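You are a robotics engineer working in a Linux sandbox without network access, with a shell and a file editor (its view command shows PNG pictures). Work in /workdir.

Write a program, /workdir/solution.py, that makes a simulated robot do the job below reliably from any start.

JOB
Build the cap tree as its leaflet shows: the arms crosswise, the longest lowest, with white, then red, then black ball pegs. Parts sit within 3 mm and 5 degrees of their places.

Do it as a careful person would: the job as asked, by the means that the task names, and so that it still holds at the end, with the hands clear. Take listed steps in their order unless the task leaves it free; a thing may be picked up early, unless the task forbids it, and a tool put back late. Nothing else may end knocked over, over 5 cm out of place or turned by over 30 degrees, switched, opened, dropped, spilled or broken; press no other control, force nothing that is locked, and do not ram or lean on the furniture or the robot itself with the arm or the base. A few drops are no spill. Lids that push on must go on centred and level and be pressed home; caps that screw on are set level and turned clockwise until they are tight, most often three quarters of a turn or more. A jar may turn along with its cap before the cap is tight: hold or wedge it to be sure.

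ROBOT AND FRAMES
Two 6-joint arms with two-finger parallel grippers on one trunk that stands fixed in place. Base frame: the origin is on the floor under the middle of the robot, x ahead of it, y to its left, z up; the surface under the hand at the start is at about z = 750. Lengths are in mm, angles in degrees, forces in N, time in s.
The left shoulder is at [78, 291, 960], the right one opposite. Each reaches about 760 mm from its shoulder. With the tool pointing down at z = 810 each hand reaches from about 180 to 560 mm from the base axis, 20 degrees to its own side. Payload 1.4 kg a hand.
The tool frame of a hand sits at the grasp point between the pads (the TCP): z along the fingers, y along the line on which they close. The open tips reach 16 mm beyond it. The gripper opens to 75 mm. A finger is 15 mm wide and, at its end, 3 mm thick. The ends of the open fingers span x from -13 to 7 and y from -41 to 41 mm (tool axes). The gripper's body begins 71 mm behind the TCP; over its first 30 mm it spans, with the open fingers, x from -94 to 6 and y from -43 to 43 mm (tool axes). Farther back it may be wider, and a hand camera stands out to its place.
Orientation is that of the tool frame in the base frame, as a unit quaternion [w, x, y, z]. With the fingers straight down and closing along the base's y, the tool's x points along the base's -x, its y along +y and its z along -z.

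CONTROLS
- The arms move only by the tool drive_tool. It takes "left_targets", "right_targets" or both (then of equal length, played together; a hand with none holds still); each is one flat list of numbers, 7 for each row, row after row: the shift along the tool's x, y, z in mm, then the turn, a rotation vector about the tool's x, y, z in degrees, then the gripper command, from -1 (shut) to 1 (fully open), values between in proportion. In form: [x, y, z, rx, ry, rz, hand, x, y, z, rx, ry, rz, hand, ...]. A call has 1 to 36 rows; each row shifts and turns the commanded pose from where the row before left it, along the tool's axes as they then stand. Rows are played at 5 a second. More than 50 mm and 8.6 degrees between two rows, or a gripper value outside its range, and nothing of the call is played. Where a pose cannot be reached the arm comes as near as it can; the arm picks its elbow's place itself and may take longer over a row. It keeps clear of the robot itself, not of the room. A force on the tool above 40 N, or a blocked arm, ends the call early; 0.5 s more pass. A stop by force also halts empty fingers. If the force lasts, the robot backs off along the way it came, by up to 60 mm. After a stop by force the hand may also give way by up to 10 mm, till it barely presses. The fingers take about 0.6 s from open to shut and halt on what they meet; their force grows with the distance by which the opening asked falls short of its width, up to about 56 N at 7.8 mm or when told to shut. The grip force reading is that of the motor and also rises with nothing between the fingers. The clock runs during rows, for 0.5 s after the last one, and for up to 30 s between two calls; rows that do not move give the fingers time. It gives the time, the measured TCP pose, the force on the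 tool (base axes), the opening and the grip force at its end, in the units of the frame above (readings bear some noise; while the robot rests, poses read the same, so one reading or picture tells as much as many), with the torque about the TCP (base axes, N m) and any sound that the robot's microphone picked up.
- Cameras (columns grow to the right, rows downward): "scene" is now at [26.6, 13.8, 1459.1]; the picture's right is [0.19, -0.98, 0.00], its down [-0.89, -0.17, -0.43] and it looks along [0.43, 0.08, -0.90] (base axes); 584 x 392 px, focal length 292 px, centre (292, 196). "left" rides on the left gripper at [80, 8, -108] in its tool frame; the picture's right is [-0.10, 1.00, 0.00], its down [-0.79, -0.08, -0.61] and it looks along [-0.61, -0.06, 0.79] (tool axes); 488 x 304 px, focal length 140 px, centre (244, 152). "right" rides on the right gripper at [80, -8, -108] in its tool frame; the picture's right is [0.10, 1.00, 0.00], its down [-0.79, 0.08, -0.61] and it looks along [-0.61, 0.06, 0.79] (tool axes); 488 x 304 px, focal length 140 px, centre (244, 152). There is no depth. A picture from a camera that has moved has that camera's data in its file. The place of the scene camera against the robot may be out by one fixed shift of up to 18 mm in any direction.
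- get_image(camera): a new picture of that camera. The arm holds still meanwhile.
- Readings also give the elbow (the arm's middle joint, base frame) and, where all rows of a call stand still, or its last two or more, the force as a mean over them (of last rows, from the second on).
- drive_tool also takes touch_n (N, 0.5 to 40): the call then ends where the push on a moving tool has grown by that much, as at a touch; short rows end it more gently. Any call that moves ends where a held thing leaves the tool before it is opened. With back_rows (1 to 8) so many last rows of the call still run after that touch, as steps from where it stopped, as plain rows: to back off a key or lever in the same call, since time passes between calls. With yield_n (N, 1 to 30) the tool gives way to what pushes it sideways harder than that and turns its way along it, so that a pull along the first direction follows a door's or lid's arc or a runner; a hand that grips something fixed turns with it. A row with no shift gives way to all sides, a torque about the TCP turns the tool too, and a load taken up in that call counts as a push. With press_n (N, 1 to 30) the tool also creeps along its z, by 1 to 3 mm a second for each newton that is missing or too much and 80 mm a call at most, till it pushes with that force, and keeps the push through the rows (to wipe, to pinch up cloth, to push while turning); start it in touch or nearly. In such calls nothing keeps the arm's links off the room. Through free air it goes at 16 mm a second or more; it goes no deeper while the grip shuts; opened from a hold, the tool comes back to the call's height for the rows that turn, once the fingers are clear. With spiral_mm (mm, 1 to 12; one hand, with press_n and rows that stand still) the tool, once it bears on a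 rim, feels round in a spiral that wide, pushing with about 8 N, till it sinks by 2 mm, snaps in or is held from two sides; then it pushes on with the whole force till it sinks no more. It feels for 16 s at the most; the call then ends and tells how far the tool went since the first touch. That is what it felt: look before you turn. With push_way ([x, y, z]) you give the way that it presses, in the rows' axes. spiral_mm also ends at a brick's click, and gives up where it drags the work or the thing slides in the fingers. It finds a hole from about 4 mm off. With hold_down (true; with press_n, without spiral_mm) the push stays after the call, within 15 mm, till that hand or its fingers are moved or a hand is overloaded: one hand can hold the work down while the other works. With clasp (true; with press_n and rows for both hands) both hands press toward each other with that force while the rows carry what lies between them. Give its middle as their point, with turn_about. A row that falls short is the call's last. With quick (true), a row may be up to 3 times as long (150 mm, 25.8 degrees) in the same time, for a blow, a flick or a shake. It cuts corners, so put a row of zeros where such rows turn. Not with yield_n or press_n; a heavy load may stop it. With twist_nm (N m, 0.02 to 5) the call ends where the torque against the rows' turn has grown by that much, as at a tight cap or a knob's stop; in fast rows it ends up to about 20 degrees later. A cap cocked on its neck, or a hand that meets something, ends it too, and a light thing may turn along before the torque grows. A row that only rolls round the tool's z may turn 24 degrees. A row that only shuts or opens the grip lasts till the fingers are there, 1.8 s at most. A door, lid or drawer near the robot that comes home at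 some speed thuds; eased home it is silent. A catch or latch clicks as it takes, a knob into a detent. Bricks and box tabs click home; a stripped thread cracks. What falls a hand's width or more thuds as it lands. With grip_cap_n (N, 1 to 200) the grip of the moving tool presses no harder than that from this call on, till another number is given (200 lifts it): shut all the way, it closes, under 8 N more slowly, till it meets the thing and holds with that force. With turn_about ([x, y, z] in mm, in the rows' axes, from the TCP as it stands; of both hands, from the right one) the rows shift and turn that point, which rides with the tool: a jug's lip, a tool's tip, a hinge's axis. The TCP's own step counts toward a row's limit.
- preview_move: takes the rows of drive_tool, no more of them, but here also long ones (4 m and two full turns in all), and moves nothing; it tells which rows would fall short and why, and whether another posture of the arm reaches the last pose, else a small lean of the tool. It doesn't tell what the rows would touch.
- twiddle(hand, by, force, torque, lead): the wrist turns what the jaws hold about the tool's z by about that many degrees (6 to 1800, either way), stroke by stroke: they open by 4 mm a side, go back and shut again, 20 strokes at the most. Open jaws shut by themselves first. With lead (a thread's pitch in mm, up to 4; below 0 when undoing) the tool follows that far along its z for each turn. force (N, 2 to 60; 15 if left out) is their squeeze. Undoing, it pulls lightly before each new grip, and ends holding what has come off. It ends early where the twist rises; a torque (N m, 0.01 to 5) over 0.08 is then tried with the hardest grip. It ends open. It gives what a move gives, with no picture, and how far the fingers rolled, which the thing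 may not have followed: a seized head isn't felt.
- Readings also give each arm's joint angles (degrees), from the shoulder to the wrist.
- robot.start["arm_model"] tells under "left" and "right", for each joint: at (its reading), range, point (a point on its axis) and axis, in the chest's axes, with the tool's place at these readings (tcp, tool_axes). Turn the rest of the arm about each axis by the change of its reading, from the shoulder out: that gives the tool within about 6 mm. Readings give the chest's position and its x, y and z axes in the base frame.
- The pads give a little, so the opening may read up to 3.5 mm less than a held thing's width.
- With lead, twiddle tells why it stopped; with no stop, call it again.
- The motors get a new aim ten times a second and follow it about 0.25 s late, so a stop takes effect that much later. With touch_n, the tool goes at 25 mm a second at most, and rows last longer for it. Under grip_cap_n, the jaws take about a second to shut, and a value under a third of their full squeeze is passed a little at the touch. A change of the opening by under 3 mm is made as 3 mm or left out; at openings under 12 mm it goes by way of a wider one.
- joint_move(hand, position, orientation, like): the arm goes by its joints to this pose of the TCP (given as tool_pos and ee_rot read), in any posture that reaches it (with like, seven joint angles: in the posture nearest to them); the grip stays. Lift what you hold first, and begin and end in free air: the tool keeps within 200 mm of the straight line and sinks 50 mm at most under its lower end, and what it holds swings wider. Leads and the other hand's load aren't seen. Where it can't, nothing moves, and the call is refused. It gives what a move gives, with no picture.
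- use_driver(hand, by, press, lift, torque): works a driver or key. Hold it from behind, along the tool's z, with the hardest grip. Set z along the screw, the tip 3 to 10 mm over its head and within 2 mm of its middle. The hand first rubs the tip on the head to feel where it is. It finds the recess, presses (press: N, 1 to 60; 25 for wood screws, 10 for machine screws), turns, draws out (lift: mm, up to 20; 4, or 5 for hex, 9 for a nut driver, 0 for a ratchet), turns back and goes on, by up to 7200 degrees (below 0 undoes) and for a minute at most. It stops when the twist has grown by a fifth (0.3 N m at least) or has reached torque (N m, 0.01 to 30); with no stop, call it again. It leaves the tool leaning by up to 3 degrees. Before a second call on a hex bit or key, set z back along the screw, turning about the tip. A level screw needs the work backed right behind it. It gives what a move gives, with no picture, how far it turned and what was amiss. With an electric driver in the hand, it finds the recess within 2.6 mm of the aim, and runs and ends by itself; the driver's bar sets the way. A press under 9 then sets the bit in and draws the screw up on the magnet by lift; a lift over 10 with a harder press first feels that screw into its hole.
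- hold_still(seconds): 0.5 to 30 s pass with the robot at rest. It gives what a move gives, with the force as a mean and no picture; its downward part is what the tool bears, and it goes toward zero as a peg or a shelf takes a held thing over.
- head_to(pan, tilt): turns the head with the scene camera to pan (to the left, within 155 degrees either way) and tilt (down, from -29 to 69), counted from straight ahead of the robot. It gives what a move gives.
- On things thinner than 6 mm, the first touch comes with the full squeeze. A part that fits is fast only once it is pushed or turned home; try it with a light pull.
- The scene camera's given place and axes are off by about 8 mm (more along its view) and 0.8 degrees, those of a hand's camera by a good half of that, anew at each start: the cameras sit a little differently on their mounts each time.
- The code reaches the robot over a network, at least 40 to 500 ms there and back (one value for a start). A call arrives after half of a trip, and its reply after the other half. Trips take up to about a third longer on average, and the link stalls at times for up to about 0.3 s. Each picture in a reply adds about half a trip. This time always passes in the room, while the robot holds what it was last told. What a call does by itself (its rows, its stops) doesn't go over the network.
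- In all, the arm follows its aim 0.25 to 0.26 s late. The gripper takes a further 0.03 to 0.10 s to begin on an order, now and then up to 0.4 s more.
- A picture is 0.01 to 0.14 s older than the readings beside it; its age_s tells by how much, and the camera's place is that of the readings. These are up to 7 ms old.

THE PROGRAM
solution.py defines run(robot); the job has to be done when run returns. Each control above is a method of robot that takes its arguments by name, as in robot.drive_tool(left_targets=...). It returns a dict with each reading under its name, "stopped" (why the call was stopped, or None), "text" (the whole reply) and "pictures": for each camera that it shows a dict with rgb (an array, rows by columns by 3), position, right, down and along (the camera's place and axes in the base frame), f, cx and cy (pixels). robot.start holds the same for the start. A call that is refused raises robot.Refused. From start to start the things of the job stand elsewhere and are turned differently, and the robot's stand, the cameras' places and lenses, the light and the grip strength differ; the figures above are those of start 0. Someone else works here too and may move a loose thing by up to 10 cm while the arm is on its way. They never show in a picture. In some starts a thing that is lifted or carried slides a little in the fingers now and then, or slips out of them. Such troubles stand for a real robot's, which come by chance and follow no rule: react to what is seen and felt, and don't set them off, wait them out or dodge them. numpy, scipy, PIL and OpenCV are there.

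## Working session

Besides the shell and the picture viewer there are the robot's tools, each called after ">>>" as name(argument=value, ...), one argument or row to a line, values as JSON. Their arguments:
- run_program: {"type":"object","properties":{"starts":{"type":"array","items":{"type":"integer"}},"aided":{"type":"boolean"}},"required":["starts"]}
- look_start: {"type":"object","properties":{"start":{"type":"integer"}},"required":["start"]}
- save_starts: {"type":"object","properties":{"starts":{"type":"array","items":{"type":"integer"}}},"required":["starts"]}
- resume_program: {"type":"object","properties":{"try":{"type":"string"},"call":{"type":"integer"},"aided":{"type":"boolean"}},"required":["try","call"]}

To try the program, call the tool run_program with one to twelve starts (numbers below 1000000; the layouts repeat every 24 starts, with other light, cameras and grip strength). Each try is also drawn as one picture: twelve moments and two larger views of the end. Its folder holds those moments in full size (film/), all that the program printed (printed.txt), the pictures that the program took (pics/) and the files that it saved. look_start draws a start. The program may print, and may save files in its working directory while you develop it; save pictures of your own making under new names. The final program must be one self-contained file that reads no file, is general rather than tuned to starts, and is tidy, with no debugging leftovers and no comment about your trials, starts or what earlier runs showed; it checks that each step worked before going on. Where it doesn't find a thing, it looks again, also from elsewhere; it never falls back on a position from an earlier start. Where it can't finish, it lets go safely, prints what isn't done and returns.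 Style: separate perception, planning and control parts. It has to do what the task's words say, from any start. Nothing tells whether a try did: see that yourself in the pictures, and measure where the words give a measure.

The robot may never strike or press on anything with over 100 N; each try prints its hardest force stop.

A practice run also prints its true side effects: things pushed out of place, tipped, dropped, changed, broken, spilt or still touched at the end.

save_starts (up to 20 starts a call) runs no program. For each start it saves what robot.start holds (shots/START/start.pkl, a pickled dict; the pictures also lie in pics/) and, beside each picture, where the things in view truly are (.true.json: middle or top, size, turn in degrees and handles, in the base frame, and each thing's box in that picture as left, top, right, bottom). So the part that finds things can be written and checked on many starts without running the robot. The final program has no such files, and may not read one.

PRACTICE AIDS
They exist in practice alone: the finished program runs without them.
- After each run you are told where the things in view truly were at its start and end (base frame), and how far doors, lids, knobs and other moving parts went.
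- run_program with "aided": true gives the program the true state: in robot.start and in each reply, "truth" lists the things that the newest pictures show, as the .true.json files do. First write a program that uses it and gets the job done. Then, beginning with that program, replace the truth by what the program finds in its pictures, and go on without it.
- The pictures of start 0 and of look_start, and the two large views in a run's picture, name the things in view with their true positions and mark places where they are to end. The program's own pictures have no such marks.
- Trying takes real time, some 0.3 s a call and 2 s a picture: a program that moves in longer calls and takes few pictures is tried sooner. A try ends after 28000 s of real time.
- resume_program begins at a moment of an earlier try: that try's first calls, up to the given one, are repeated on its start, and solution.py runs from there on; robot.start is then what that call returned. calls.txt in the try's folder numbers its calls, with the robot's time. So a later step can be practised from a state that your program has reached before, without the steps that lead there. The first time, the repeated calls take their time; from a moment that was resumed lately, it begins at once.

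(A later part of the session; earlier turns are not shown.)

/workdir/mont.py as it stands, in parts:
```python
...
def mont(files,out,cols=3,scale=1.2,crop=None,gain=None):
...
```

>>> run_program(
  starts=[18,50,52,49,29,48,62,23],
  aided=true,
)

```text
start 18: the program ran to its end; ended at 886 s after 683 calls; force stops 0; side effects: none; picture: runs/027_start18/film.png
truly, at the start (base frame, mm): tree foot middle [296.0, 96.0, 819.0], turned 98.0 degrees; long arm middle [365.0, 330.0, 765.0], turned 0.0 degrees; ball peg middle [251.0, -181.0, 788.0], turned 63.0 degrees; ball peg middle [412.0, -183.0, 788.0], turned 97.0 degrees; trunk block middle [487.0, 201.0, 810.0], turned 88.0 degrees; medium arm middle [365.0, 395.0, 765.0], turned 0.0 degrees; ball peg middle [384.0, -45.0, 790.0], turned -90.0 degrees; ball peg middle [203.0, -42.0, 788.0], turned 19.0 degrees; trunk block middle [346.0, -185.0, 810.0], turned 72.0 degrees; short arm middle [365.0, 265.0, 765.0], turned 0.0 degrees; ball peg middle [384.0, -120.0, 790.0], turned -90.0 degrees; ball peg middle [487.0, -67.0, 788.0], turned -116.0 degrees; tree top middle [478.0, -141.0, 796.0], turned -114.0 degrees; cap tree board middle [365.0, 120.0, 761.0], turned -90.0 degrees; cap brush middle [459.0, -328.0, 766.0], turned -62.0 degrees; cap tree leaflet middle [690.0, 194.0, 883.0], turned -84.0 degrees
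truly, at the end (base frame, mm): tree foot middle [297.0, 97.0, 819.0], turned 96.0 degrees; long arm middle [297.0, 97.0, 855.0], turned -83.0 degrees; ball peg middle [279.0, 240.0, 879.0], turned 162.0 degrees; ball peg middle [314.0, -46.0, 879.0], turned 76.0 degrees; trunk block middle [297.0, 97.0, 914.0], turned 6.0 degrees; medium arm middle [297.0, 97.0, 941.0], turned 6.0 degrees; ball peg middle [184.0, 84.0, 965.0], turned -80.0 degrees; ball peg middle [411.0, 109.0, 965.0], turned -94.0 degrees; trunk block middle [297.0, 97.0, 1000.0], turned -175.0 degrees; short arm middle [297.0, 97.0, 1027.0], turned -85.0 degrees; ball peg middle [289.0, 181.0, 1051.0], turned -152.0 degrees; ball peg middle [304.0, 13.0, 1051.0], turned -96.0 degrees; tree top middle [297.0, 97.0, 1072.0], turned -84.0 degrees; lint roller roll middle [472.0, -507.0, 776.0], turned to 0.0 degrees (shut 0.0, open 360.0); cap brush middle [459.0, -328.0, 766.0], turned -62.0 degrees; lint roller middle [465.0, -558.0, 776.0], turned 82.0 degrees
truly, parts that move: lint roller roll turns from 0 (shut) to 360 (open) degrees: 0 at the start, 0 to 0 on the way, 0 at the end
The cap tree is built.
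pics 170 t 1463

start 50: the program ran to its end; ended at 981 s after 546 calls; force stops 0; side effects: none; picture: runs/027_start50/film.png
truly, at the start (base frame, mm): tree foot middle [487.0, 66.0, 819.0], turned -91.0 degrees; long arm middle [471.0, 276.0, 765.0], turned -1.0 degrees; ball peg middle [286.0, -246.0, 780.0], turned -98.0 degrees; ball peg middle [585.0, -137.0, 788.0], turned 58.0 degrees; trunk block middle [632.0, 96.0, 810.0], turned 142.0 degrees; medium arm middle [472.0, 341.0, 765.0], turned -1.0 degrees; ball peg middle [484.0, -99.0, 790.0], turned -91.0 degrees; ball peg middle [339.0, -172.0, 790.0], turned -91.0 degrees; trunk block middle [421.0, -319.0, 767.0], turned -174.0 degrees; short arm middle [470.0, 211.0, 765.0], turned -1.0 degrees; ball peg middle [524.0, -192.0, 788.0], turned 178.0 degrees; ball peg middle [368.0, -257.0, 780.0], turned 74.0 degrees; tree top middle [597.0, -231.0, 796.0], turned 133.0 degrees; cap tree board middle [467.0, 66.0, 761.0], turned -91.0 degrees; cap brush middle [559.0, -378.0, 766.0], turned -62.0 degrees
truly, at the end (base frame, mm): tree foot middle [445.0, 74.0, 819.0], turned -66.0 degrees; long arm middle [445.0, 74.0, 855.0], turned -65.0 degrees; ball peg middle [385.0, 205.0, 879.0], turned -114.0 degrees; ball peg middle [505.0, -56.0, 879.0], turned 51.0 degrees; trunk block middle [445.0, 75.0, 914.0], turned 115.0 degrees; medium arm middle [445.0, 74.0, 941.0], turned 25.0 degrees; ball peg middle [342.0, 26.0, 965.0], turned -152.0 degrees; ball peg middle [549.0, 123.0, 965.0], turned -19.0 degrees; trunk block middle [445.0, 74.0, 1000.0], turned -65.0 degrees; short arm middle [445.0, 74.0, 1027.0], turned -65.0 degrees; ball peg middle [480.0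, -1.0, 1051.0], turned -152.0 degrees; ball peg middle [409.0, 151.0, 1051.0], turned 94.0 degrees; tree top middle [445.0, 75.0, 1072.0], turned 115.0 degrees; cap brush middle [559.0, -378.0, 766.0], turned -62.0 degrees; box lid middle [613.0, 558.0, 850.0], turned -88.0 degrees; lint roller roll middle [572.0, -557.0, 776.0], turned to 0.0 degrees (shut 0.0, open 360.0)
truly, parts that move: lint roller roll turns from 0 (shut) to 360 (open) degrees: 0 at the start, 0 to 0 on the way, 0 at the end
Misplaced: not found: black peg.
The cap tree is built.
pics 144 t 1445

start 52: the program ran to its end; ended at 837 s after 578 calls; force stops 0; side effects: none; picture: runs/027_start52/film.png
truly, at the start (base frame, mm): tree foot middle [386.0, 62.0, 819.0], turned 100.0 degrees; long arm middle [465.0, 280.0, 765.0], turned 0.0 degrees; ball peg middle [340.0, -95.0, 790.0], turned -90.0 degrees; ball peg middle [412.0, -170.0, 790.0], turned -90.0 degrees; trunk block middle [525.0, -11.0, 810.0], turned 124.0 degrees; medium arm middle [451.0, 372.0, 765.0], turned -166.0 degrees; ball peg middle [702.0, -107.0, 766.0], turned 71.0 degrees; ball peg middle [340.0, -170.0, 790.0], turned -90.0 degrees; trunk block middle [586.0, -172.0, 810.0], turned -96.0 degrees; short arm middle [465.0, 215.0, 765.0], turned 0.0 degrees; ball peg middle [575.0, -358.0, 766.0], turned 43.0 degrees; ball peg middle [360.0, -229.0, 788.0], turned -160.0 degrees; tree top middle [573.0, -280.0, 772.0], turned 69.0 degrees; cap tree board middle [465.0, 70.0, 761.0], turned -90.0 degrees; cap brush middle [554.0, -389.0, 766.0], turned -56.0 degrees; lint roller roll middle [572.0, -557.0, 776.0], turned to 0.0 degrees (shut 0.0, open 360.0)
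truly, at the end (base frame, mm): tree foot middle [386.0, 62.0, 819.0], turned 101.0 degrees; long arm middle [386.0, 62.0, 855.0], turned -79.0 degrees; ball peg middle [359.0, 204.0, 879.0], turned 154.0 degrees; ball peg middle [413.0, -79.0, 879.0], turned -112.0 degrees; trunk block middle [386.0, 62.0, 914.0], turned 100.0 degrees; medium arm middle [386.0, 62.0, 941.0], turned -170.0 degrees; ball peg middle [274.0, 43.0, 965.0], turned -114.0 degrees; ball peg middle [498.0, 81.0, 965.0], turned -53.0 degrees; trunk block middle [386.0, 62.0, 1000.0], turned -81.0 degrees; short arm middle [386.0, 62.0, 1027.0], turned -80.0 degrees; ball peg middle [400.0, -21.0, 1051.0], turned 10.0 degrees; ball peg middle [371.0, 144.0, 1051.0], turned -156.0 degrees; tree top middle [386.0, 62.0, 1072.0], turned -171.0 degrees; cap brush middle [551.0, -391.0, 766.0], turned -52.0 degrees; box lid middle [613.0, 558.0, 850.0], turned -88.0 degrees; lint roller roll middle [572.0, -557.0, 776.0], turned to 0.0 degrees (shut 0.0, open 360.0)
truly, parts that move: lint roller roll turns from 0 (shut) to 360 (open) degrees: 0 at the start, 0 to 0 on the way, 0 at the end
Misplaced: not found: black peg.
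The cap tree is built.
pics 154 t 1285

start 49: the program ran to its end; ended at 2006 s after 610 calls; force stops 0; side effects: none; picture: runs/027_start49/film.png
truly, at the start (base frame, mm): tree foot middle [476.0, 143.0, 819.0], turned -94.0 degrees; long arm middle [515.0, 380.0, 765.0], turned 0.0 degrees; ball peg middle [334.0, 2.0, 780.0], turned -143.0 degrees; ball peg middle [477.0, -159.0, 780.0], turned 39.0 degrees; trunk block middle [686.0, 115.0, 810.0], turned -32.0 degrees; medium arm middle [515.0, 445.0, 765.0], turned 0.0 degrees; ball peg middle [391.0, -145.0, 780.0], turned -76.0 degrees; ball peg middle [534.0, 5.0, 790.0], turned 23.0 degrees; trunk block middle [640.0, -30.0, 810.0], turned -90.0 degrees; short arm middle [550.0, 291.0, 765.0], turned 179.0 degrees; ball peg middle [591.0, -147.0, 780.0], turned 75.0 degrees; ball peg middle [462.0, 5.0, 790.0], turned -90.0 degrees; tree top middle [661.0, -92.0, 796.0], turned 158.0 degrees; cap tree board middle [515.0, 170.0, 761.0], turned -90.0 degrees; lint roller middle [615.0, -508.0, 776.0], turned 82.0 degrees; lint roller roll middle [622.0, -457.0, 776.0], turned to 0.0 degrees (shut 0.0, open 360.0)
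truly, at the end (base frame, mm): tree foot middle [438.0, 147.0, 819.0], turned -70.0 degrees; long arm middle [438.0, 147.0, 855.0], turned 20.0 degrees; ball peg middle [575.0, 196.0, 876.0], turned -170.0 degrees; trunk block middle [402.0, 553.0, 802.0], turned 15.0 degrees; medium arm middle [515.0, 445.0, 765.0], turned 0.0 degrees; ball peg middle [391.0, -145.0, 780.0], turned -76.0 degrees; ball peg middle [534.0, 5.0, 790.0], turned 23.0 degrees; trunk block middle [439.0, 147.0, 914.0], turned -70.0 degrees; short arm middle [550.0, 291.0, 765.0], turned 179.0 degrees; ball peg middle [591.0, -147.0, 780.0], turned 75.0 degrees; ball peg middle [463.0, 6.0, 790.0], turned -92.0 degrees; tree top middle [661.0, -92.0, 796.0], turned 158.0 degrees; lint roller roll middle [622.0, -457.0, 776.0], turned to 0.0 degrees (shut 0.0, open 360.0); lint roller middle [615.0, -508.0, 776.0], turned 82.0 degrees
truly, parts that move: lint roller roll turns from 0 (shut) to 360 (open) degrees: 0 at the start, 0 to 0 on the way, 0 at the end
Misplaced: the long arm slipped out of the fingers.
Misplaced: the white peg slipped out of the fingers.
Misplaced: not found: white peg.
Misplaced: not found: white peg.
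Misplaced: not found: white peg.
Misplaced: not found: white peg.
Misplaced: not found: white peg.
Misplaced: not found: white peg.
Misplaced: not found: white peg.
Misplaced: not found: white peg.
Misplaced: not found: white peg.
Misplaced: not found: white peg.
Misplaced: not found: white peg.
Misplaced: not found: white peg.
Misplaced: not found: white peg.
Misplaced: not found: white peg.
Misplaced: not found: white peg.
Misplaced: not found: white peg.
Misplaced: not found: white peg.
Misplaced: not found: white peg.
Misplaced: not found: white peg.
Not done: white peg, medium arm, block, red peg, red peg, short arm, top, black peg, black peg.
pics 234 t 2841

start 29: the program ran to its end; ended at 920 s after 592 calls; force stops 0; side effects: none; picture: runs/027_start29/film.png
truly, at the start (base frame, mm): tree foot middle [340.0, 63.0, 819.0], turned 91.0 degrees; long arm middle [362.0, 280.0, 765.0], turned 0.0 degrees; ball peg middle [238.0, -95.0, 790.0], turned -90.0 degrees; ball peg middle [376.0, -369.0, 766.0], turned -149.0 degrees; trunk block middle [578.0, -76.0, 767.0], turned 27.0 degrees; medium arm middle [388.0, 432.0, 757.0], turned 4.0 degrees; ball peg middle [382.0, -95.0, 790.0], turned -90.0 degrees; ball peg middle [217.0, -229.0, 788.0], turned 114.0 degrees; trunk block middle [277.0, -234.0, 810.0], turned -8.0 degrees; short arm middle [362.0, 215.0, 765.0], turned 0.0 degrees; ball peg middle [459.0, -101.0, 788.0], turned 115.0 degrees; ball peg middle [310.0, -95.0, 790.0], turned -90.0 degrees; tree top middle [447.0, -197.0, 796.0], turned 62.0 degrees; cap tree board middle [363.0, 70.0, 761.0], turned -90.0 degrees; cap brush middle [459.0, -378.0, 766.0], turned -62.0 degrees
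truly, at the end (base frame, mm): tree foot middle [339.0, 62.0, 819.0], turned 93.0 degrees; long arm middle [338.0, 62.0, 855.0], turned 4.0 degrees; ball peg middle [195.0, 54.0, 879.0], turned -110.0 degrees; ball peg middle [482.0, 71.0, 879.0], turned -165.0 degrees; trunk block middle [339.0, 62.0, 1000.0], turned 94.0 degrees; medium arm middle [339.0, 62.0, 941.0], turned -87.0 degrees; ball peg middle [332.0, 176.0, 965.0], turned -147.0 degrees; ball peg middle [346.0, -51.0, 965.0], turned 36.0 degrees; trunk block middle [339.0, 62.0, 914.0], turned 3.0 degrees; short arm middle [338.0, 62.0, 1027.0], turned 4.0 degrees; ball peg middle [255.0, 56.0, 1051.0], turned 98.0 degrees; ball peg middle [422.0, 68.0, 1051.0], turned -126.0 degrees; tree top middle [338.0, 62.0, 1072.0], turned 94.0 degrees; box lid middle [513.0, 558.0, 850.0], turned -88.0 degrees; cap brush middle [460.0, -378.0, 766.0], turned -65.0 degrees; lint roller roll middle [472.0, -557.0, 776.0], turned to 0.0 degrees (shut 0.0, open 360.0)
truly, parts that move: lint roller roll turns from 0 (shut) to 360 (open) degrees: 0 at the start, 0 to 0 on the way, 0 at the end
Misplaced: no way to bring the medium arm to its place.
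Trouble: the medium arm is not seen in the hand.
Shifted: the top lies otherwise than thought.
Shifted: the top lies otherwise than thought.
The cap tree is built.
pics 155 t 1458

start 48: the program ran to its end; ended at 1463 s after 752 calls; force stops 0; side effects: tree peg red1 on the floor; picture: runs/027_start48/film.png
truly, at the start (base frame, mm): tree foot middle [343.0, 88.0, 819.0], turned 94.0 degrees; long arm middle [365.0, 330.0, 765.0], turned 0.0 degrees; ball peg middle [241.0, -175.0, 788.0], turned 180.0 degrees; ball peg middle [299.0, -159.0, 788.0], turned -15.0 degrees; trunk block middle [539.0, 105.0, 810.0], turned 120.0 degrees; medium arm middle [365.0, 395.0, 765.0], turned 0.0 degrees; ball peg middle [384.0, -45.0, 790.0], turned -90.0 degrees; ball peg middle [182.0, -102.0, 780.0], turned 139.0 degrees; trunk block middle [454.0, -180.0, 810.0], turned 5.0 degrees; short arm middle [365.0, 265.0, 765.0], turned 0.0 degrees; ball peg middle [590.0, -109.0, 766.0], turned -59.0 degrees; ball peg middle [312.0, -45.0, 790.0], turned -90.0 degrees; tree top middle [517.0, -189.0, 796.0], turned -179.0 degrees; cap tree board middle [365.0, 120.0, 761.0], turned -90.0 degrees; cap brush middle [459.0, -328.0, 766.0], turned -62.0 degrees; lint roller roll middle [472.0, -507.0, 776.0], turned to 0.0 degrees (shut 0.0, open 360.0)
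truly, at the end (base frame, mm): tree foot middle [343.0, 88.0, 819.0], turned 95.0 degrees; long arm middle [343.0, 87.0, 855.0], turned 5.0 degrees; ball peg middle [486.0, 100.0, 879.0], turned -128.0 degrees; ball peg middle [200.0, 75.0, 879.0], turned 23.0 degrees; trunk block middle [343.0, 87.0, 1000.0], turned 4.0 degrees; medium arm middle [343.0, 87.0, 941.0], turned -86.0 degrees; ball peg middle [291.0, -310.0, 766.0], turned 77.0 degrees; trunk block middle [343.0, 87.0, 914.0], turned 94.0 degrees; short arm middle [365.0, 265.0, 765.0], turned 0.0 degrees; ball peg middle [590.0, -109.0, 766.0], turned -59.0 degrees; ball peg middle [312.0, -45.0, 790.0], turned -90.0 degrees; tree top middle [517.0, -189.0, 796.0], turned -179.0 degrees; lint roller roll middle [472.0, -507.0, 776.0], turned to 0.0 degrees (shut 0.0, open 360.0); cap brush middle [459.0, -328.0, 766.0], turned -62.0 degrees; lint roller middle [465.0, -558.0, 776.0], turned 82.0 degrees; box lid middle [513.0, 608.0, 850.0], turned -88.0 degrees
truly, parts that move: lint roller roll turns from 0 (shut) to 360 (open) degrees: 0 at the start, 0 to 0 on the way, 0 at the end
Misplaced: the medium arm slipped out of the fingers.
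Misplaced: the medium arm is not where it was.
Misplaced: the block slipped out of the fingers.
Trouble: the red peg does not go into its seat.
Misplaced: the red peg slipped out of the fingers.
Misplaced: not found: red peg.
Misplaced: not found: red peg.
Misplaced: not found: red peg.
Misplaced: not found: red peg.
Misplaced: not found: red peg.
Misplaced: not found: red peg.
Misplaced: not found: red peg.
Misplaced: not found: red peg.
Misplaced: not found: red peg.
Misplaced: not found: red peg.
Misplaced: not found: red peg.
Misplaced: not found: red peg.
Misplaced: not found: red peg.
Misplaced: not found: red peg.
Misplaced: not found: red peg.
Misplaced: not found: red peg.
Not done: red peg, red peg, short arm, top, black peg, black peg.
pics 229 t 2001

start 62: the program ran to its end; ended at 910 s after 543 calls; force stops 0; side effects: none; picture: runs/027_start62/film.png
truly, at the start (base frame, mm): tree foot middle [519.0, 78.0, 819.0], turned 91.0 degrees; long arm middle [463.0, 285.0, 765.0], turned 1.0 degrees; ball peg middle [344.0, -92.0, 790.0], turned -89.0 degrees; ball peg middle [417.0, -166.0, 790.0], turned -89.0 degrees; trunk block middle [689.0, 109.0, 793.0], turned -95.0 degrees; medium arm middle [450.0, 378.0, 765.0], turned 13.0 degrees; ball peg middle [424.0, -241.0, 780.0], turned -48.0 degrees; ball peg middle [314.0, -224.0, 788.0], turned 30.0 degrees; trunk block middle [567.0, -104.0, 810.0], turned -53.0 degrees; short arm middle [464.0, 220.0, 765.0], turned 1.0 degrees; ball peg middle [513.0, -241.0, 780.0], turned 96.0 degrees; ball peg middle [416.0, -91.0, 790.0], turned -89.0 degrees; tree top middle [575.0, -276.0, 772.0], turned 62.0 degrees; cap tree board middle [466.0, 75.0, 761.0], turned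 -89.0 degrees; lint roller roll middle [572.0, -557.0, 776.0], turned to 0.0 degrees (shut 0.0, open 360.0); cap brush middle [559.0, -378.0, 766.0], turned -62.0 degrees
truly, at the end (base frame, mm): tree foot middle [478.0, 81.0, 819.0], turned 117.0 degrees; long arm middle [478.0, 81.0, 855.0], turned 27.0 degrees; ball peg middle [606.0, 147.0, 879.0], turned -84.0 degrees; ball peg middle [350.0, 16.0, 879.0], turned -28.0 degrees; trunk block middle [478.0, 82.0, 1000.0], turned -153.0 degrees; medium arm middle [478.0, 82.0, 941.0], turned -63.0 degrees; ball peg middle [531.0, -20.0, 965.0], turned 42.0 degrees; ball peg middle [427.0, 183.0, 965.0], turned 44.0 degrees; trunk block middle [478.0, 82.0, 914.0], turned -63.0 degrees; short arm middle [478.0, 82.0, 1027.0], turned 27.0 degrees; ball peg middle [404.0, 44.0, 1051.0], turned -150.0 degrees; ball peg middle [554.0, 119.0, 1051.0], turned -143.0 degrees; tree top middle [479.0, 82.0, 1072.0], turned -153.0 degrees; cap brush middle [562.0, -387.0, 766.0], turned -68.0 degrees; lint roller roll middle [572.0, -557.0, 776.0], turned to 0.0 degrees (shut 0.0, open 360.0); box lid middle [613.0, 558.0, 850.0], turned -88.0 degrees
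truly, parts that move: lint roller roll turns from 0 (shut) to 360 (open) degrees: 0 at the start, 0 to 0 on the way, 0 at the end
The cap tree is built.
pics 137 t 1417

start 23: the program ran to its end; ended at 1804 s after 866 calls; force stops 0; side effects: tree peg black1 on the floor; picture: runs/027_start23/film.png
truly, at the start (base frame, mm): tree foot middle [363.0, 56.0, 819.0], turned -16.0 degrees; long arm middle [415.0, 280.0, 765.0], turned 0.0 degrees; ball peg middle [290.0, -95.0, 790.0], turned -90.0 degrees; ball peg middle [443.0, -248.0, 780.0], turned -153.0 degrees; trunk block middle [584.0, 21.0, 810.0], turned 172.0 degrees; medium arm middle [388.0, 370.0, 765.0], turned -19.0 degrees; ball peg middle [434.0, -95.0, 790.0], turned -90.0 degrees; ball peg middle [286.0, -217.0, 788.0], turned 116.0 degrees; trunk block middle [540.0, -130.0, 810.0], turned -90.0 degrees; short arm middle [415.0, 215.0, 765.0], turned 0.0 degrees; ball peg middle [488.0, -112.0, 788.0], turned -99.0 degrees; ball peg middle [362.0, -95.0, 790.0], turned -90.0 degrees; tree top middle [540.0, -205.0, 796.0], turned -90.0 degrees; cap tree board middle [415.0, 70.0, 761.0], turned -90.0 degrees; cap brush middle [509.0, -378.0, 766.0], turned -62.0 degrees
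truly, at the end (base frame, mm): tree foot middle [363.0, 56.0, 819.0], turned -16.0 degrees; long arm middle [364.0, 56.0, 855.0], turned -105.0 degrees; ball peg middle [325.0, -83.0, 879.0], turned 174.0 degrees; ball peg middle [402.0, 194.0, 879.0], turned -120.0 degrees; trunk block middle [363.0, 56.0, 914.0], turned 164.0 degrees; medium arm middle [363.0, 56.0, 941.0], turned -16.0 degrees; ball peg middle [253.0, 87.0, 965.0], turned -127.0 degrees; ball peg middle [473.0, 25.0, 965.0], turned 134.0 degrees; trunk block middle [364.0, 56.0, 1000.0], turned -15.0 degrees; short arm middle [364.0, 56.0, 1027.0], turned 75.0 degrees; ball peg middle [342.0, -25.0, 1051.0], turned 128.0 degrees; tree top middle [364.0, 56.0, 1072.0], turned -15.0 degrees; cap brush middle [509.0, -378.0, 766.0], turned -62.0 degrees; box lid middle [563.0, 558.0, 850.0], turned -88.0 degrees; lint roller roll middle [522.0, -557.0, 776.0], turned to 0.0 degrees (shut 0.0, open 360.0); baseball cap middle [572.0, 564.0, 799.0], its own corners [[423.0, 630.0, 765.0], [433.0, 480.0, 763.0], [643.0, 488.0, 765.0], [700.0, 657.0, 812.0]], 68% lying open
truly, parts that move: lint roller roll turns from 0 (shut) to 360 (open) degrees: 0 at the start, 0 to 0 on the way, 0 at the end
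Shifted: the short arm lies otherwise than thought.
Trouble: the white peg does not sit right.
Misplaced: the black peg slipped out of the fingers.
Trouble: the right hand met something.
Misplaced: the black peg did not stay where it was put.
Misplaced: not found: black peg.
Misplaced: not found: black peg.
Misplaced: not found: black peg.
Misplaced: not found: black peg.
Misplaced: not found: black peg.
Misplaced: not found: black peg.
Misplaced: not found: black peg.
Misplaced: not found: black peg.
Misplaced: not found: black peg.
Misplaced: not found: black peg.
Misplaced: not found: black peg.
Misplaced: not found: black peg.
Misplaced: no way to bring the black peg to its place.
Misplaced: no way to bring the black peg to its place.
Misplaced: no way to bring the black peg to its place.
Misplaced: no way to bring the black peg to its place.
Not done: black peg.
pics 261 t 2364
```

```bash
cd /workdir && python3 sm.py 027 | cut -c1-330; for s in 49 48 23; do echo "=== $s"; n=$(grep -n "peg slipped" runs/027_start$s/log.txt | head -1 | cut -d: -f1); sed -n "$((n-22)),$((n))p" runs/027_start$s/log.txt | cut -c1-170 | grep -v "^look\|recapture"; done
```

```text
027_start18 rp:r4.6S la:l0.2 bb:l0.0 x x x wp:l0.0 x x x x x x x x x x wp:r0.2 x ma:l0.5 bb:r0.1 rp:r1.4 x x x rp:r1.2 sa:l6.3S sa:l1.7 tt:r0.5 bp:r0.1 x bp:l2.1 
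   TRUE yaw 1.0/1.3 0.3/0.5 -0.9/-0.8 tilt 0 unmatched 0 foot -0.7 
   TRUE strict 0.0 0.0 3.0 2.0 0.0 0.0 1.2 0.8 0.0 0.1 1.9 1.0 | n=12 worst 3.9mm 1.5deg
027_start23 sa:r8.3S 
   [the short arm lies otherwise than thought @9] sa:r6.7S la:l0.2 bb:l0.1 wp:r0.9 x x x wp:r1.4 
   [the white peg does not sit right @55] wp:l0.0 x ma:l0.7 x x x bb:r0.1 rp:r0.2 x rp:l0.3 x x x sa:r1.4 tt:r0.5 bp:r0.0 
   [the black peg slipped out of the fingers @132] bp:r1.6 
   [the right hand met something @141] bp:r4.6S bp:r1.1 x x 
   [the black peg did not stay where it was put @159] 
   [not found: black peg @164] 
   [not found: black peg @171] bp:r4.2 
   [no way to bring the black peg to its place @245] 
   [no way to bring the black peg to its place @250] 
   TRUE yaw 0.5/0.1 0.3/-0.0 tilt 0 unmatched 0 foot -1.1 
   TRUE strict 1.0 0.0 0.9 1.8 0.0 1.0 0.8 0.8 1.0 1.0 2.2 | n=11 worst 1.5mm 1.0deg
027_start29 sa:l4.5S la:l0.3 bb:r0.0 wp:r1.4 wp:r0.0 x 
   [no way to bring the medium arm to its place @55] ma:l19.8S ma:l6.4S 
   [the medium arm is not seen in the hand @66] ma:l3.9S ma:l0.3 x bb:r7.1S (re block here @85) bb:r0.1 rp:r2.3 rp:r0.8 x sa:l1.1 tt:r0.5 (re top here @121) 
   [the top lies otherwise than thought @121] tt:r0.5 (re top here @122) 
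   [the top lies otherwise than thought @122] tt:r0.5 bp:r0.4 bp:r2.9 x x x 
   TRUE yaw 0.4/0.5 0.5/0.1 1.1/1.0 tilt 0 unmatched 0 foot -0.1 
   TRUE strict 1.0 0.0 1.7 0.7 0.0 0.0 1.1 1.4 1.0 1.0 1.7 1.9 | n=12 worst 1.9mm 1.4deg
027_start48 bb:l3.6S la:l0.2 bb:r0.0 wp:l0.0 wp:l0.0 ma:l0.6 
   [the medium arm slipped out of the fingers @53] ma:l3.3 
   [the medium arm is not where it was @59] ma:l5.4 bb:r0.1 (re block here @75) 
   [the block slipped out of the fingers @75] bb:r0.5 x x x x rp:r4.4 (re red peg @102) x x x x x x x x x x x x x x x 
   [the red peg does not go into its seat @134] rp:r5.7S rp:l11.3S rp:l0.6 
   [the red peg slipped out of the fingers @146] 
   [not found: red peg @151] 
   [not found: red peg @156] 
   TRUE yaw -0.0/-0.5 tilt 0 unmatched 0 foot 0.8 
   TRUE strict 1.0 1.0 0.9 0.8 1.0 1.0 | n=6 worst 1.9mm 2.3deg
027_start49 ff:l0.0 bb:l3.5S la:l0.2 (re long arm @22) 
   [the long arm slipped out of the fingers @22] la:l2.0 bb:r3.2 wp:l0.0 wp:r0.0 
   [the white peg slipped out of the fingers @56] 
   [not found: white peg @65] 
   [not found: white peg @74] 
   TRUE yaw tilt 2 unmatched 0 foot 0.4 
   TRUE strict 0.0 1.0 3.9 | n=3 worst 3.5mm 1.1deg
027_start50 
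   [not found: black peg @10] <gone white peg [ 584.  -127.2  800. ] @11> ff:l0.0 sa:l8.0S la:l0.6 bb:l0.2 wp:r0.0 x wp:l0.5 x ma:l0.6 bb:r1.7 rp:l0.5 rp:r1.0 sa:l4.4 tt:r1.3 bp:r8.4S bp:l1.3 bp:r1.9 
   TRUE yaw 0.7/0.1 1.1/0.5 1.0/0.8 tilt 0 unmatched 0 foot 1.1 
   TRUE strict 0.0 1.0 2.2 1.6 0.0 0.0 2.7 2.0 0.0 1.0 1.9 2.0 | n=12 worst 2.6mm 1.5deg
027_start52 
   [not found: black peg @12] sa:l4.5S la:l0.3 x x x bb:l0.3 wp:r0.0 wp:l0.1 x ma:l1.2 bb:r0.2 rp:r7.3S rp:l0.3 x rp:r1.1 x sa:l1.2 tt:r4.3 bp:l0.8 bp:r5.7 (re black peg @144) 
   TRUE yaw -0.2/-0.4 -1.4/-1.1 -1.0/-0.8 tilt 0 unmatched 0 foot 0.3 
   TRUE strict 0.0 0.0 0.8 0.9 0.0 0.0 2.8 2.8 0.0 0.1 1.2 2.2 | n=12 worst 3.7mm 1.9deg
027_start62 ff:l0.0 bb:l8.6S (re block here @18) sa:l6.1S la:l0.3 bb:r0.1 wp:l0.5 wp:r0.0 ma:l1.3 bb:l1.7 rp:l0.5 rp:r0.7 sa:r2.7 tt:r4.9 bp:r0.8 x bp:l3.0 
   TRUE yaw 0.1/0.1 0.1/0.1 -0.4/0.0 tilt 0 unmatched 0 foot -0.3 
   TRUE strict 0.0 1.0 0.8 0.7 1.0 1.0 1.0 1.5 1.0 1.4 1.5 1.3 | n=12 worst 1.7mm 2.0deg
=== 49
MOVE white peg [ 470.2 -161.6  792.1] right cost 0.0 direct griptilt 29 op 55 z [ 15.  48. -86.] [ 47.  18. -87.]
play right 3 {} lag [-0.6  0.8 -0.6 -0.1 -0.2  0.1] F [ 0.6 -0.8  1.1] gap 55.30 False
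play left 16 {} lag [-1.6 -0.2  0.8 -0.2  0.1 -0. ] F [0.7 0.2 0.1] gap 54.90 False
play right 15 {} lag [ 0.8 -0.9 -1.6  0.  -0.1  0. ] F [ 0.4 -0.3  0.4] gap 55.30 False
   confirm q0.71 c0.91 white peg [ 470.3 -161.4  792.2] tilt 0 err [-0.5 -1.7  0.7  0.   0.2]
play right 4 {} lag [-0.2 -1.3 -0.4 -0.2 -0.  -0.4] F [-0.5 -0.2  0.6] gap 55.30 False
play right 1 {} lag [-0.4 -2.   0.1 -0.1 -0.3 -0.1] F [ 3.   0.4 -1.4] gap 55.30 False
   confirm q0.57 c0.86 white peg [ 470.5 -161.2  792.3] tilt 0 err [-0.4 -1.6  0.7  0.   0.2]
play right 3 {} lag [-0.2 -0.5 -0.1 -0.1 -0.1  0. ] F [-2.2 -0.5 -0.3] gap 55.30 False
play right 1 {} lag [ 0.3 -0.7  0.3 -0.4 -0.1  0. ] F [ 0.2 -0.5 -0.4] gap 55.30 False
play right 1 {} lag [-0.5 -1.1 -1.3 -0.2 -0.3 -0. ] F [-0.9  0.7  0.6] gap 55.30 False
play right 3 {} lag [-0.6 -0.9 -1.4 -0.5  0.  -0. ] F [1.3 0.4 1.7] gap 36.40 False
play right 3 {} lag [ 1.3  0.4  1.4 -0.3 -0.3  0.1] F [ 1.1  1.  -1.2] gap 36.40 False
   held white peg [ 469.  -163.   815.2] tilt 0 err [-0.3 -2.6  1.7  0.  -0.1]
   local white peg [-0.3 89.2 -0.7]
play right 18 {} lag [-97.2  98.8  64.3   5.7  -4.9 -22.4] F [-1.8 -2.5 -0.8] gap 0.00 stopped in row 10 (right hand): the held thing left the tool; the commanded pose is
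TROUBLE the white peg slipped out of the fingers
=== 48
PLAN rp 0.6 rp 1.0 sa 4.5 tt 0.5 bp 1.9 bp 5.2
MOVE red peg [341.5 383.5 776.9] left cost 0.6 direct griptilt 40 op 55 z [ 39. -39. -84.] [ 60.  23. -77.]
play left 3 {} lag [ 2.1 -0.2  1.5 -0.1 -0.4 -0.3] F [ 1.6  0.5 -0.7] gap 56.00 False
play left 36 {} lag [ 1.1 -0.3 -0.2 -0.2 -0.1 -0.1] F [-1.   1.1  0.1] gap 56.00 False
   confirm q0.78 c0.86 red peg [341.2 383.5 777. ] tilt 71 err [-1.9  0.9 -0.6 -0.  -1.6]
play left 4 {} lag [ 1.7 -0.2 -0.7 -0.  -0.1 -0.1] F [-1.5  0.   1.6] gap 56.00 False
play left 1 {} lag [ 2.2  0.3 -0.5  0.2 -0.2 -0.2] F [-0.5  0.9  0. ] gap 56.00 False
   confirm q0.83 c0.79 red peg [341.3 383.3 776.9] tilt 71 err [-1.7  0.8 -0.8 -0.  -1.8]
play left 3 {} lag [ 1.   0.9 -1.4  0.2  0.1  0.1] F [-2.   0.6  5. ] gap 55.70 False
play left 1 {} lag [ 0.4  1.3 -2.2  0.5  0.5  0.1] F [-1.6  1.1  3.7] gap 55.70 False
play left 1 {} lag [-0.2  1.5 -2.7  0.8  1.  -0. ] F [-1.1  1.7  3.4] gap 55.70 False
play left 3 {} lag [-0.6  0.2 -1.9  0.4  1.   0.1] F [0.  0.1 2. ] gap 36.20 False
play left 3 {} lag [1.1 0.9 0.4 0.1 0.2 0.1] F [ 0.6  1.  -1.5] gap 36.00 False
   held red peg [340.6 384.2 800. ] tilt 70 err [-2.   0.2  0.2 -0.  -1.6]
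   local red peg [-77.2  12.5  -3. ]
play left 36 {} lag [-0.7  0.3  0.8  0.2 -0.5 -0. ] F [ 1.1 -0.1  0.5] gap 0.00 stopped in row 36 (left hand): the held thing left the tool; the commanded pose is now the
TROUBLE the red peg slipped out of the fingers
=== 23
MOVE black peg [ 480.5 -136.6  800.1] right cost 0.0 direct griptilt 29 op 55 z [-11.  48. -87.] [ 37.  34. -87.]
play right 3 {} lag [-1.3 -0.7 -1.  -0.2 -0.1  0.2] F [0.9 1.3 0.4] gap 55.60 False
play right 16 {} lag [ 2.1 -1.5 -4.9  0.1 -0.3  0.2] F [ 0.5 -0.4  1.2] gap 55.60 False
   confirm q0.89 c0.66 black peg [ 480.5 -136.6  800.1] tilt 0 err [-4.9 -2.1  0.6  0.   0.4]
play right 4 {} lag [ 0.2 -0.2 -3.3 -0.1 -0.1  0.1] F [ 0.9 -0.3  0.2] gap 55.60 False
play right 1 {} lag [ 0.4 -0.7 -0.9 -0.1 -0.2 -0.1] F [2.4 1.2 0.2] gap 55.60 False
play right 1 {} lag [ 0.5 -0.3 -0.5 -0.1 -0.1 -0.1] F [ 0.5  0.4 -0.7] gap 55.60 False
   confirm q0.87 c0.55 black peg [ 480.5 -136.6  800.1] tilt 0 err [-4.9 -2.1  0.6  0.   0.4]
play right 3 {} lag [-0.3 -1.1 -2.8 -0.  -0.2 -0.2] F [ 0.1 -0.1  0.9] gap 55.60 False
play right 1 {} lag [-0.5 -0.8 -1.7  0.  -0.3 -0. ] F [0.9 0.6 0.8] gap 55.60 False
play right 1 {} lag [-0.2 -1.3 -1.1  0.1 -0.1 -0. ] F [ 4.9  0.3 -1.5] gap 55.60 False
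play right 3 {} lag [-0.9 -0.7 -1.5  0.1 -0.1  0.1] F [-1.2  0.1  0.6] gap 36.10 False
play right 3 {} lag [ 0.7 -0.3  1.2  0.1 -0.2  0. ] F [-2.  -0.6 -1.3] gap 36.10 False
   held black peg [ 479.8 -137.7  822.7] tilt 0 err [-4.6 -3.1  0.1  0.  -0.5]
   local black peg [ 15.2 -74.7  -0.6]
play right 30 {} lag [-156.3   46.9  204.    10.2   11.4  -60.3] F [-0.4 -0.4 -1.3] gap 0.00 stopped in row 7 (right hand): the held thing left the tool; the commanded po
TROUBLE the black peg slipped out of the fingers
```

```bash
cd /workdir && for r in 016 017 018 019 020 021 022 023 024 025 026 027; do echo -n "$r ($(ls -d runs/${r}_* 2>/dev/null | wc -l)): "; grep -H "slipped out" runs/${r}_*/printed.txt 2>/dev/null | sed 's/runs\/..._start//; s/\/printed.txt:[A-Za-z]*: the//; s/ slipped out of the fingers.//' | tr '\n' ';'; echo; done; grep -h "left the tool" runs/027_*/log.txt | cut -c1-30,95-330
```

```text
016 (8): 1 long arm;7 top;
017 (12): 15 medium arm;17 long arm;
018 (1): 
019 (1): 
020 (10): 2 top;23 medium arm;
021 (10): 15 short arm;15 short arm;16 short arm;23 block;
022 (10): 48 short arm;49 short arm;
023 (10): 53 medium arm;70 short arm;70 long arm;
024 (8): 
025 (4): 
026 (8): 
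027 (8): 23 black peg;48 medium arm;48 block;48 red peg;49 long arm;49 white peg;
play right 30 {} lag [-156.3  topped in row 7 (right hand): the held thing left the tool; the commanded pose is now the measured one
play left 27 {} lag [ -31.  -2opped in row 5 (left hand): the held thing left the tool; the commanded pose is now the measured one
play right 15 {} lag [-126.   topped in row 4 (right hand): the held thing left the tool; the commanded pose is now the measured one
play left 36 {} lag [-0.7  0.3 36 (left hand): the held thing left the tool; the commanded pose is now the measured one
play left 15 {} lag [ -83.9 -2opped in row 1 (left hand): the held thing left the tool; the commanded pose is now the measured one
play right 18 {} lag [-97.2  9 in row 10 (right hand): the held thing left the tool; the commanded pose is now the measured one
```

View /workdir/runs/027_start49/film.png

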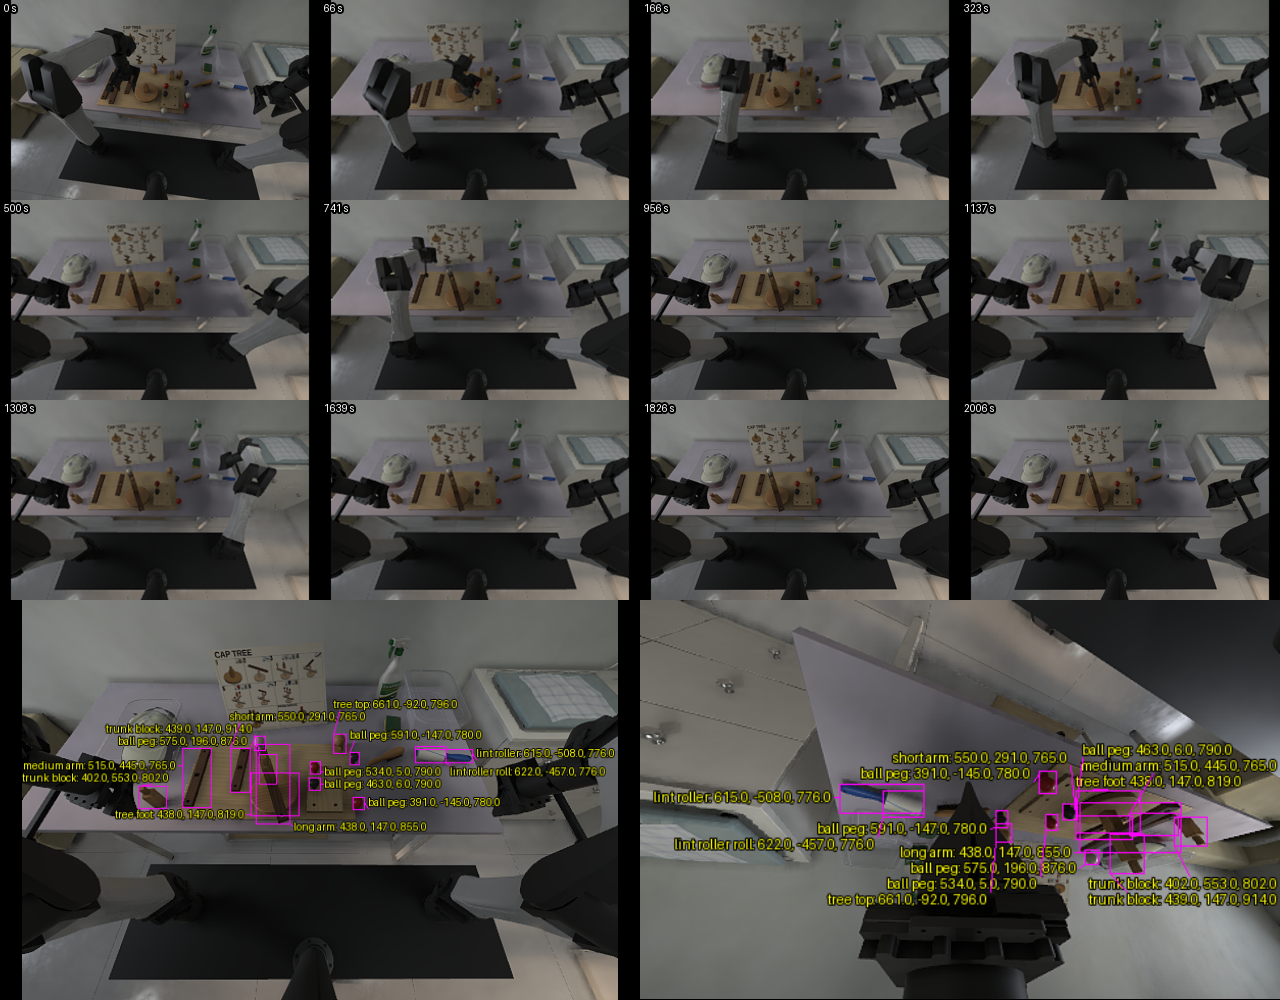

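```bash
cd /workdir && cat mont.py | head -20; n=$(grep -n "peg slipped" runs/027_start49/log.txt | head -1 | cut -d: -f1); sed -n "$((n+1)),$((n+60))p" runs/027_start49/log.txt | grep -v "^play" | cut -c1-200 | head -24; grep -n "left the tool" runs/027_start49/calls.txt runs/027_start48/calls.txt runs/027_start23/calls.txt | cut -c1-300; head -3 runs/027_start49/calls.txt | cut -c1-200
```

```text
import cv2,numpy as np,sys,glob,os
def mont(files,out,cols=3,scale=1.2,crop=None,gain=None):
    ims=[]
    for f in files:
        i=cv2.imread(f) if isinstance(f,str) else f
        if crop: i=i[crop[1]:crop[3],crop[0]:crop[2]]
        g=gain or min(3,200/max(np.percentile(i,98),1))
        i=cv2.resize(np.clip(i*float(g),0,255).astype('uint8'),None,fx=scale,fy=scale,interpolation=cv2.INTER_CUBIC)
        if isinstance(f,str): cv2.putText(i,os.path.basename(f),(2,12),0,0.45,(0,255,255),1)
        ims.append(i)
    H=max(i.shape[0] for i in ims);W=max(i.shape[1] for i in ims)
    ims=[cv2.copyMakeBorder(i,0,H-i.shape[0],0,W-i.shape[1],0) for i in ims]
    while len(ims)%cols: ims.append(ims[0]*0)
    cv2.imwrite(out,np.vstack([np.hstack(ims[r:r+cols]) for r in range(0,len(ims),cols)]))
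look 57 scene t745 reg 0.77 bb:77/88 la:89/81 ff:73/96 ma:86/80 sa:80/84 bb:70/34 bb:76/93 tt:79/82 rp:80/69 rp:53/88 bp:84/55 bp:82/55 wp:81/88
look 58 left t752 reg 0.74 bb:84/95 la:88/79 ff:68/99 ma:75/93 sa:82/93 bb:86/99 wp:68/98
look 59 left t756 reg 0.76 bb:88/98 la:89/81 ff:74/99 ma:80/95 sa:82/93 bb:84/42 tt:75/92 bp:81/83 wp:70/99
look 60 right t770 reg 0.73 bb:81/96 ff:55/99 tt:68/87 rp:83/76 rp:91/90 bp:78/65 bp:83/73
look 61 right t774 reg 0.77 bb:83/93 tt:63/88 rp:78/92 rp:90/93 bp:77/67
   cands white peg(313,-655,771 t80) 0.52 0.40 -1; white peg(756,350,771 t60) 0.46 0.40 -4; white peg(617,-430,793 t0) 0.38 0.47 0; white peg(799,89,773 t79) 0.47 0.29 -20; white peg(810,27,773 t46) 0
look 62 right t787 reg 0.00 
look 63 right t793 reg 0.00 
   cands
   cands white peg(756,350,771 t64) 0.50 0.38 -3; white peg(806,33,776 t65) 0.46 0.40 -5; white peg(803,84,768 t72) 0.50 0.25 -22; white peg(822,-32,771 t65) 0.44 0.30 -18; white peg(607,-492,790 t0) 
look 64 left t813 reg 0.86 bb:91/92 sa:79/99
look 65 left t817 reg 0.77 bb:79/88 la:97/99 sa:86/98 tt:84/85 rp:81/91 bp:71/78 wp:83/97
   cands white peg(756,359,765 t65) 0.42 0.32 -7;
   cands white peg(800,94,773 t62) 0.49 0.36 -12; white peg(809,26,774 t67) 0.44 0.35 -8; white peg(828,-32,766 t75) 0.46 0.27 -29; white peg(599,-487,795 t0) 0.34 0.38 -4; white peg(761,224,775 t52) 
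   cands white peg(805,85,766 t58) 0.50 0.37 -9;
   cands white peg(805,33,776 t61) 0.47 0.39 -6; white peg(771,294,778 t45) 0.46 0.34 -17; white peg(777,210,773 t68) 0.43 0.32 -17; white peg(827,-31,766 t82) 0.49 0.27 -30; white peg(599,-487,795 t0
   cands white peg(805,85,767 t66) 0.42 0.35 -15; white peg(805,33,776 t69) 0.37 0.39 -8;
   cands white peg(826,-32,767 t81) 0.54 0.31 -17; white peg(771,294,778 t45) 0.46 0.34 -17; white peg(777,210,773 t68) 0.43 0.32 -17; white peg(787,129,775 t61) 0.40 0.27 -28;
   cands white peg(809,25,775 t61) 0.43 0.38 -8; white peg(826,-31,767 t70) 0.46 0.28 -28;
TROUBLE not found: white peg
look 66 scene t865 reg 0.78 bb:77/88 la:89/80 ff:72/95 ma:87/81 sa:81/84 bb:68/31 bb:76/94 tt:77/82 rp:80/69 rp:56/88 bp:85/56 bp:82/56 wp:81/89
look 67 left t875 reg 0.73 bb:87/97 la:85/90 ff:69/98 ma:90/83 sa:79/92 bb:85/95 wp:83/99
look 68 left t879 reg 0.69 bb:91/53 ma:69/95 sa:88/93 bb:90/49
look 69 right t893 reg 0.72 bb:80/96 la:79/69 ff:48/93 ma:84/42 sa:86/67 bb:71/5 bb:72/66 rp:85/84 rp:92/94 bp:66/71 wp:64/84
1 2.8 s drive_tool
2 5.0 s drive_tool
3 6.5 s head_to
```

```bash
cd /workdir && ls runs/027_start49/pics | sed -n 100,125p | tr '\n' ' '; python3 -c "
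from mont import *
d='runs/027_start49/'
mont([d+'o%03d_%s.jpg'%(n,c) for n,c in ((56,'right'),(57,'scene'),(58,'left'),(60,'right'))],'m.png',2,0.62)"
```

```text
196_left.png 198_left.json 198_left.png 204_left.json 204_left.png 206_left.json 206_left.png 208_left.json 208_left.png 212_left.json 212_left.png 218_left.json 218_left.png 225_left.json 225_left.png 229_right.json 229_right.png 233_right.json 233_right.png 239_right.json 239_right.png 242_scene.json 242_scene.png 244_left.json 244_left.png 246_left.json 
```

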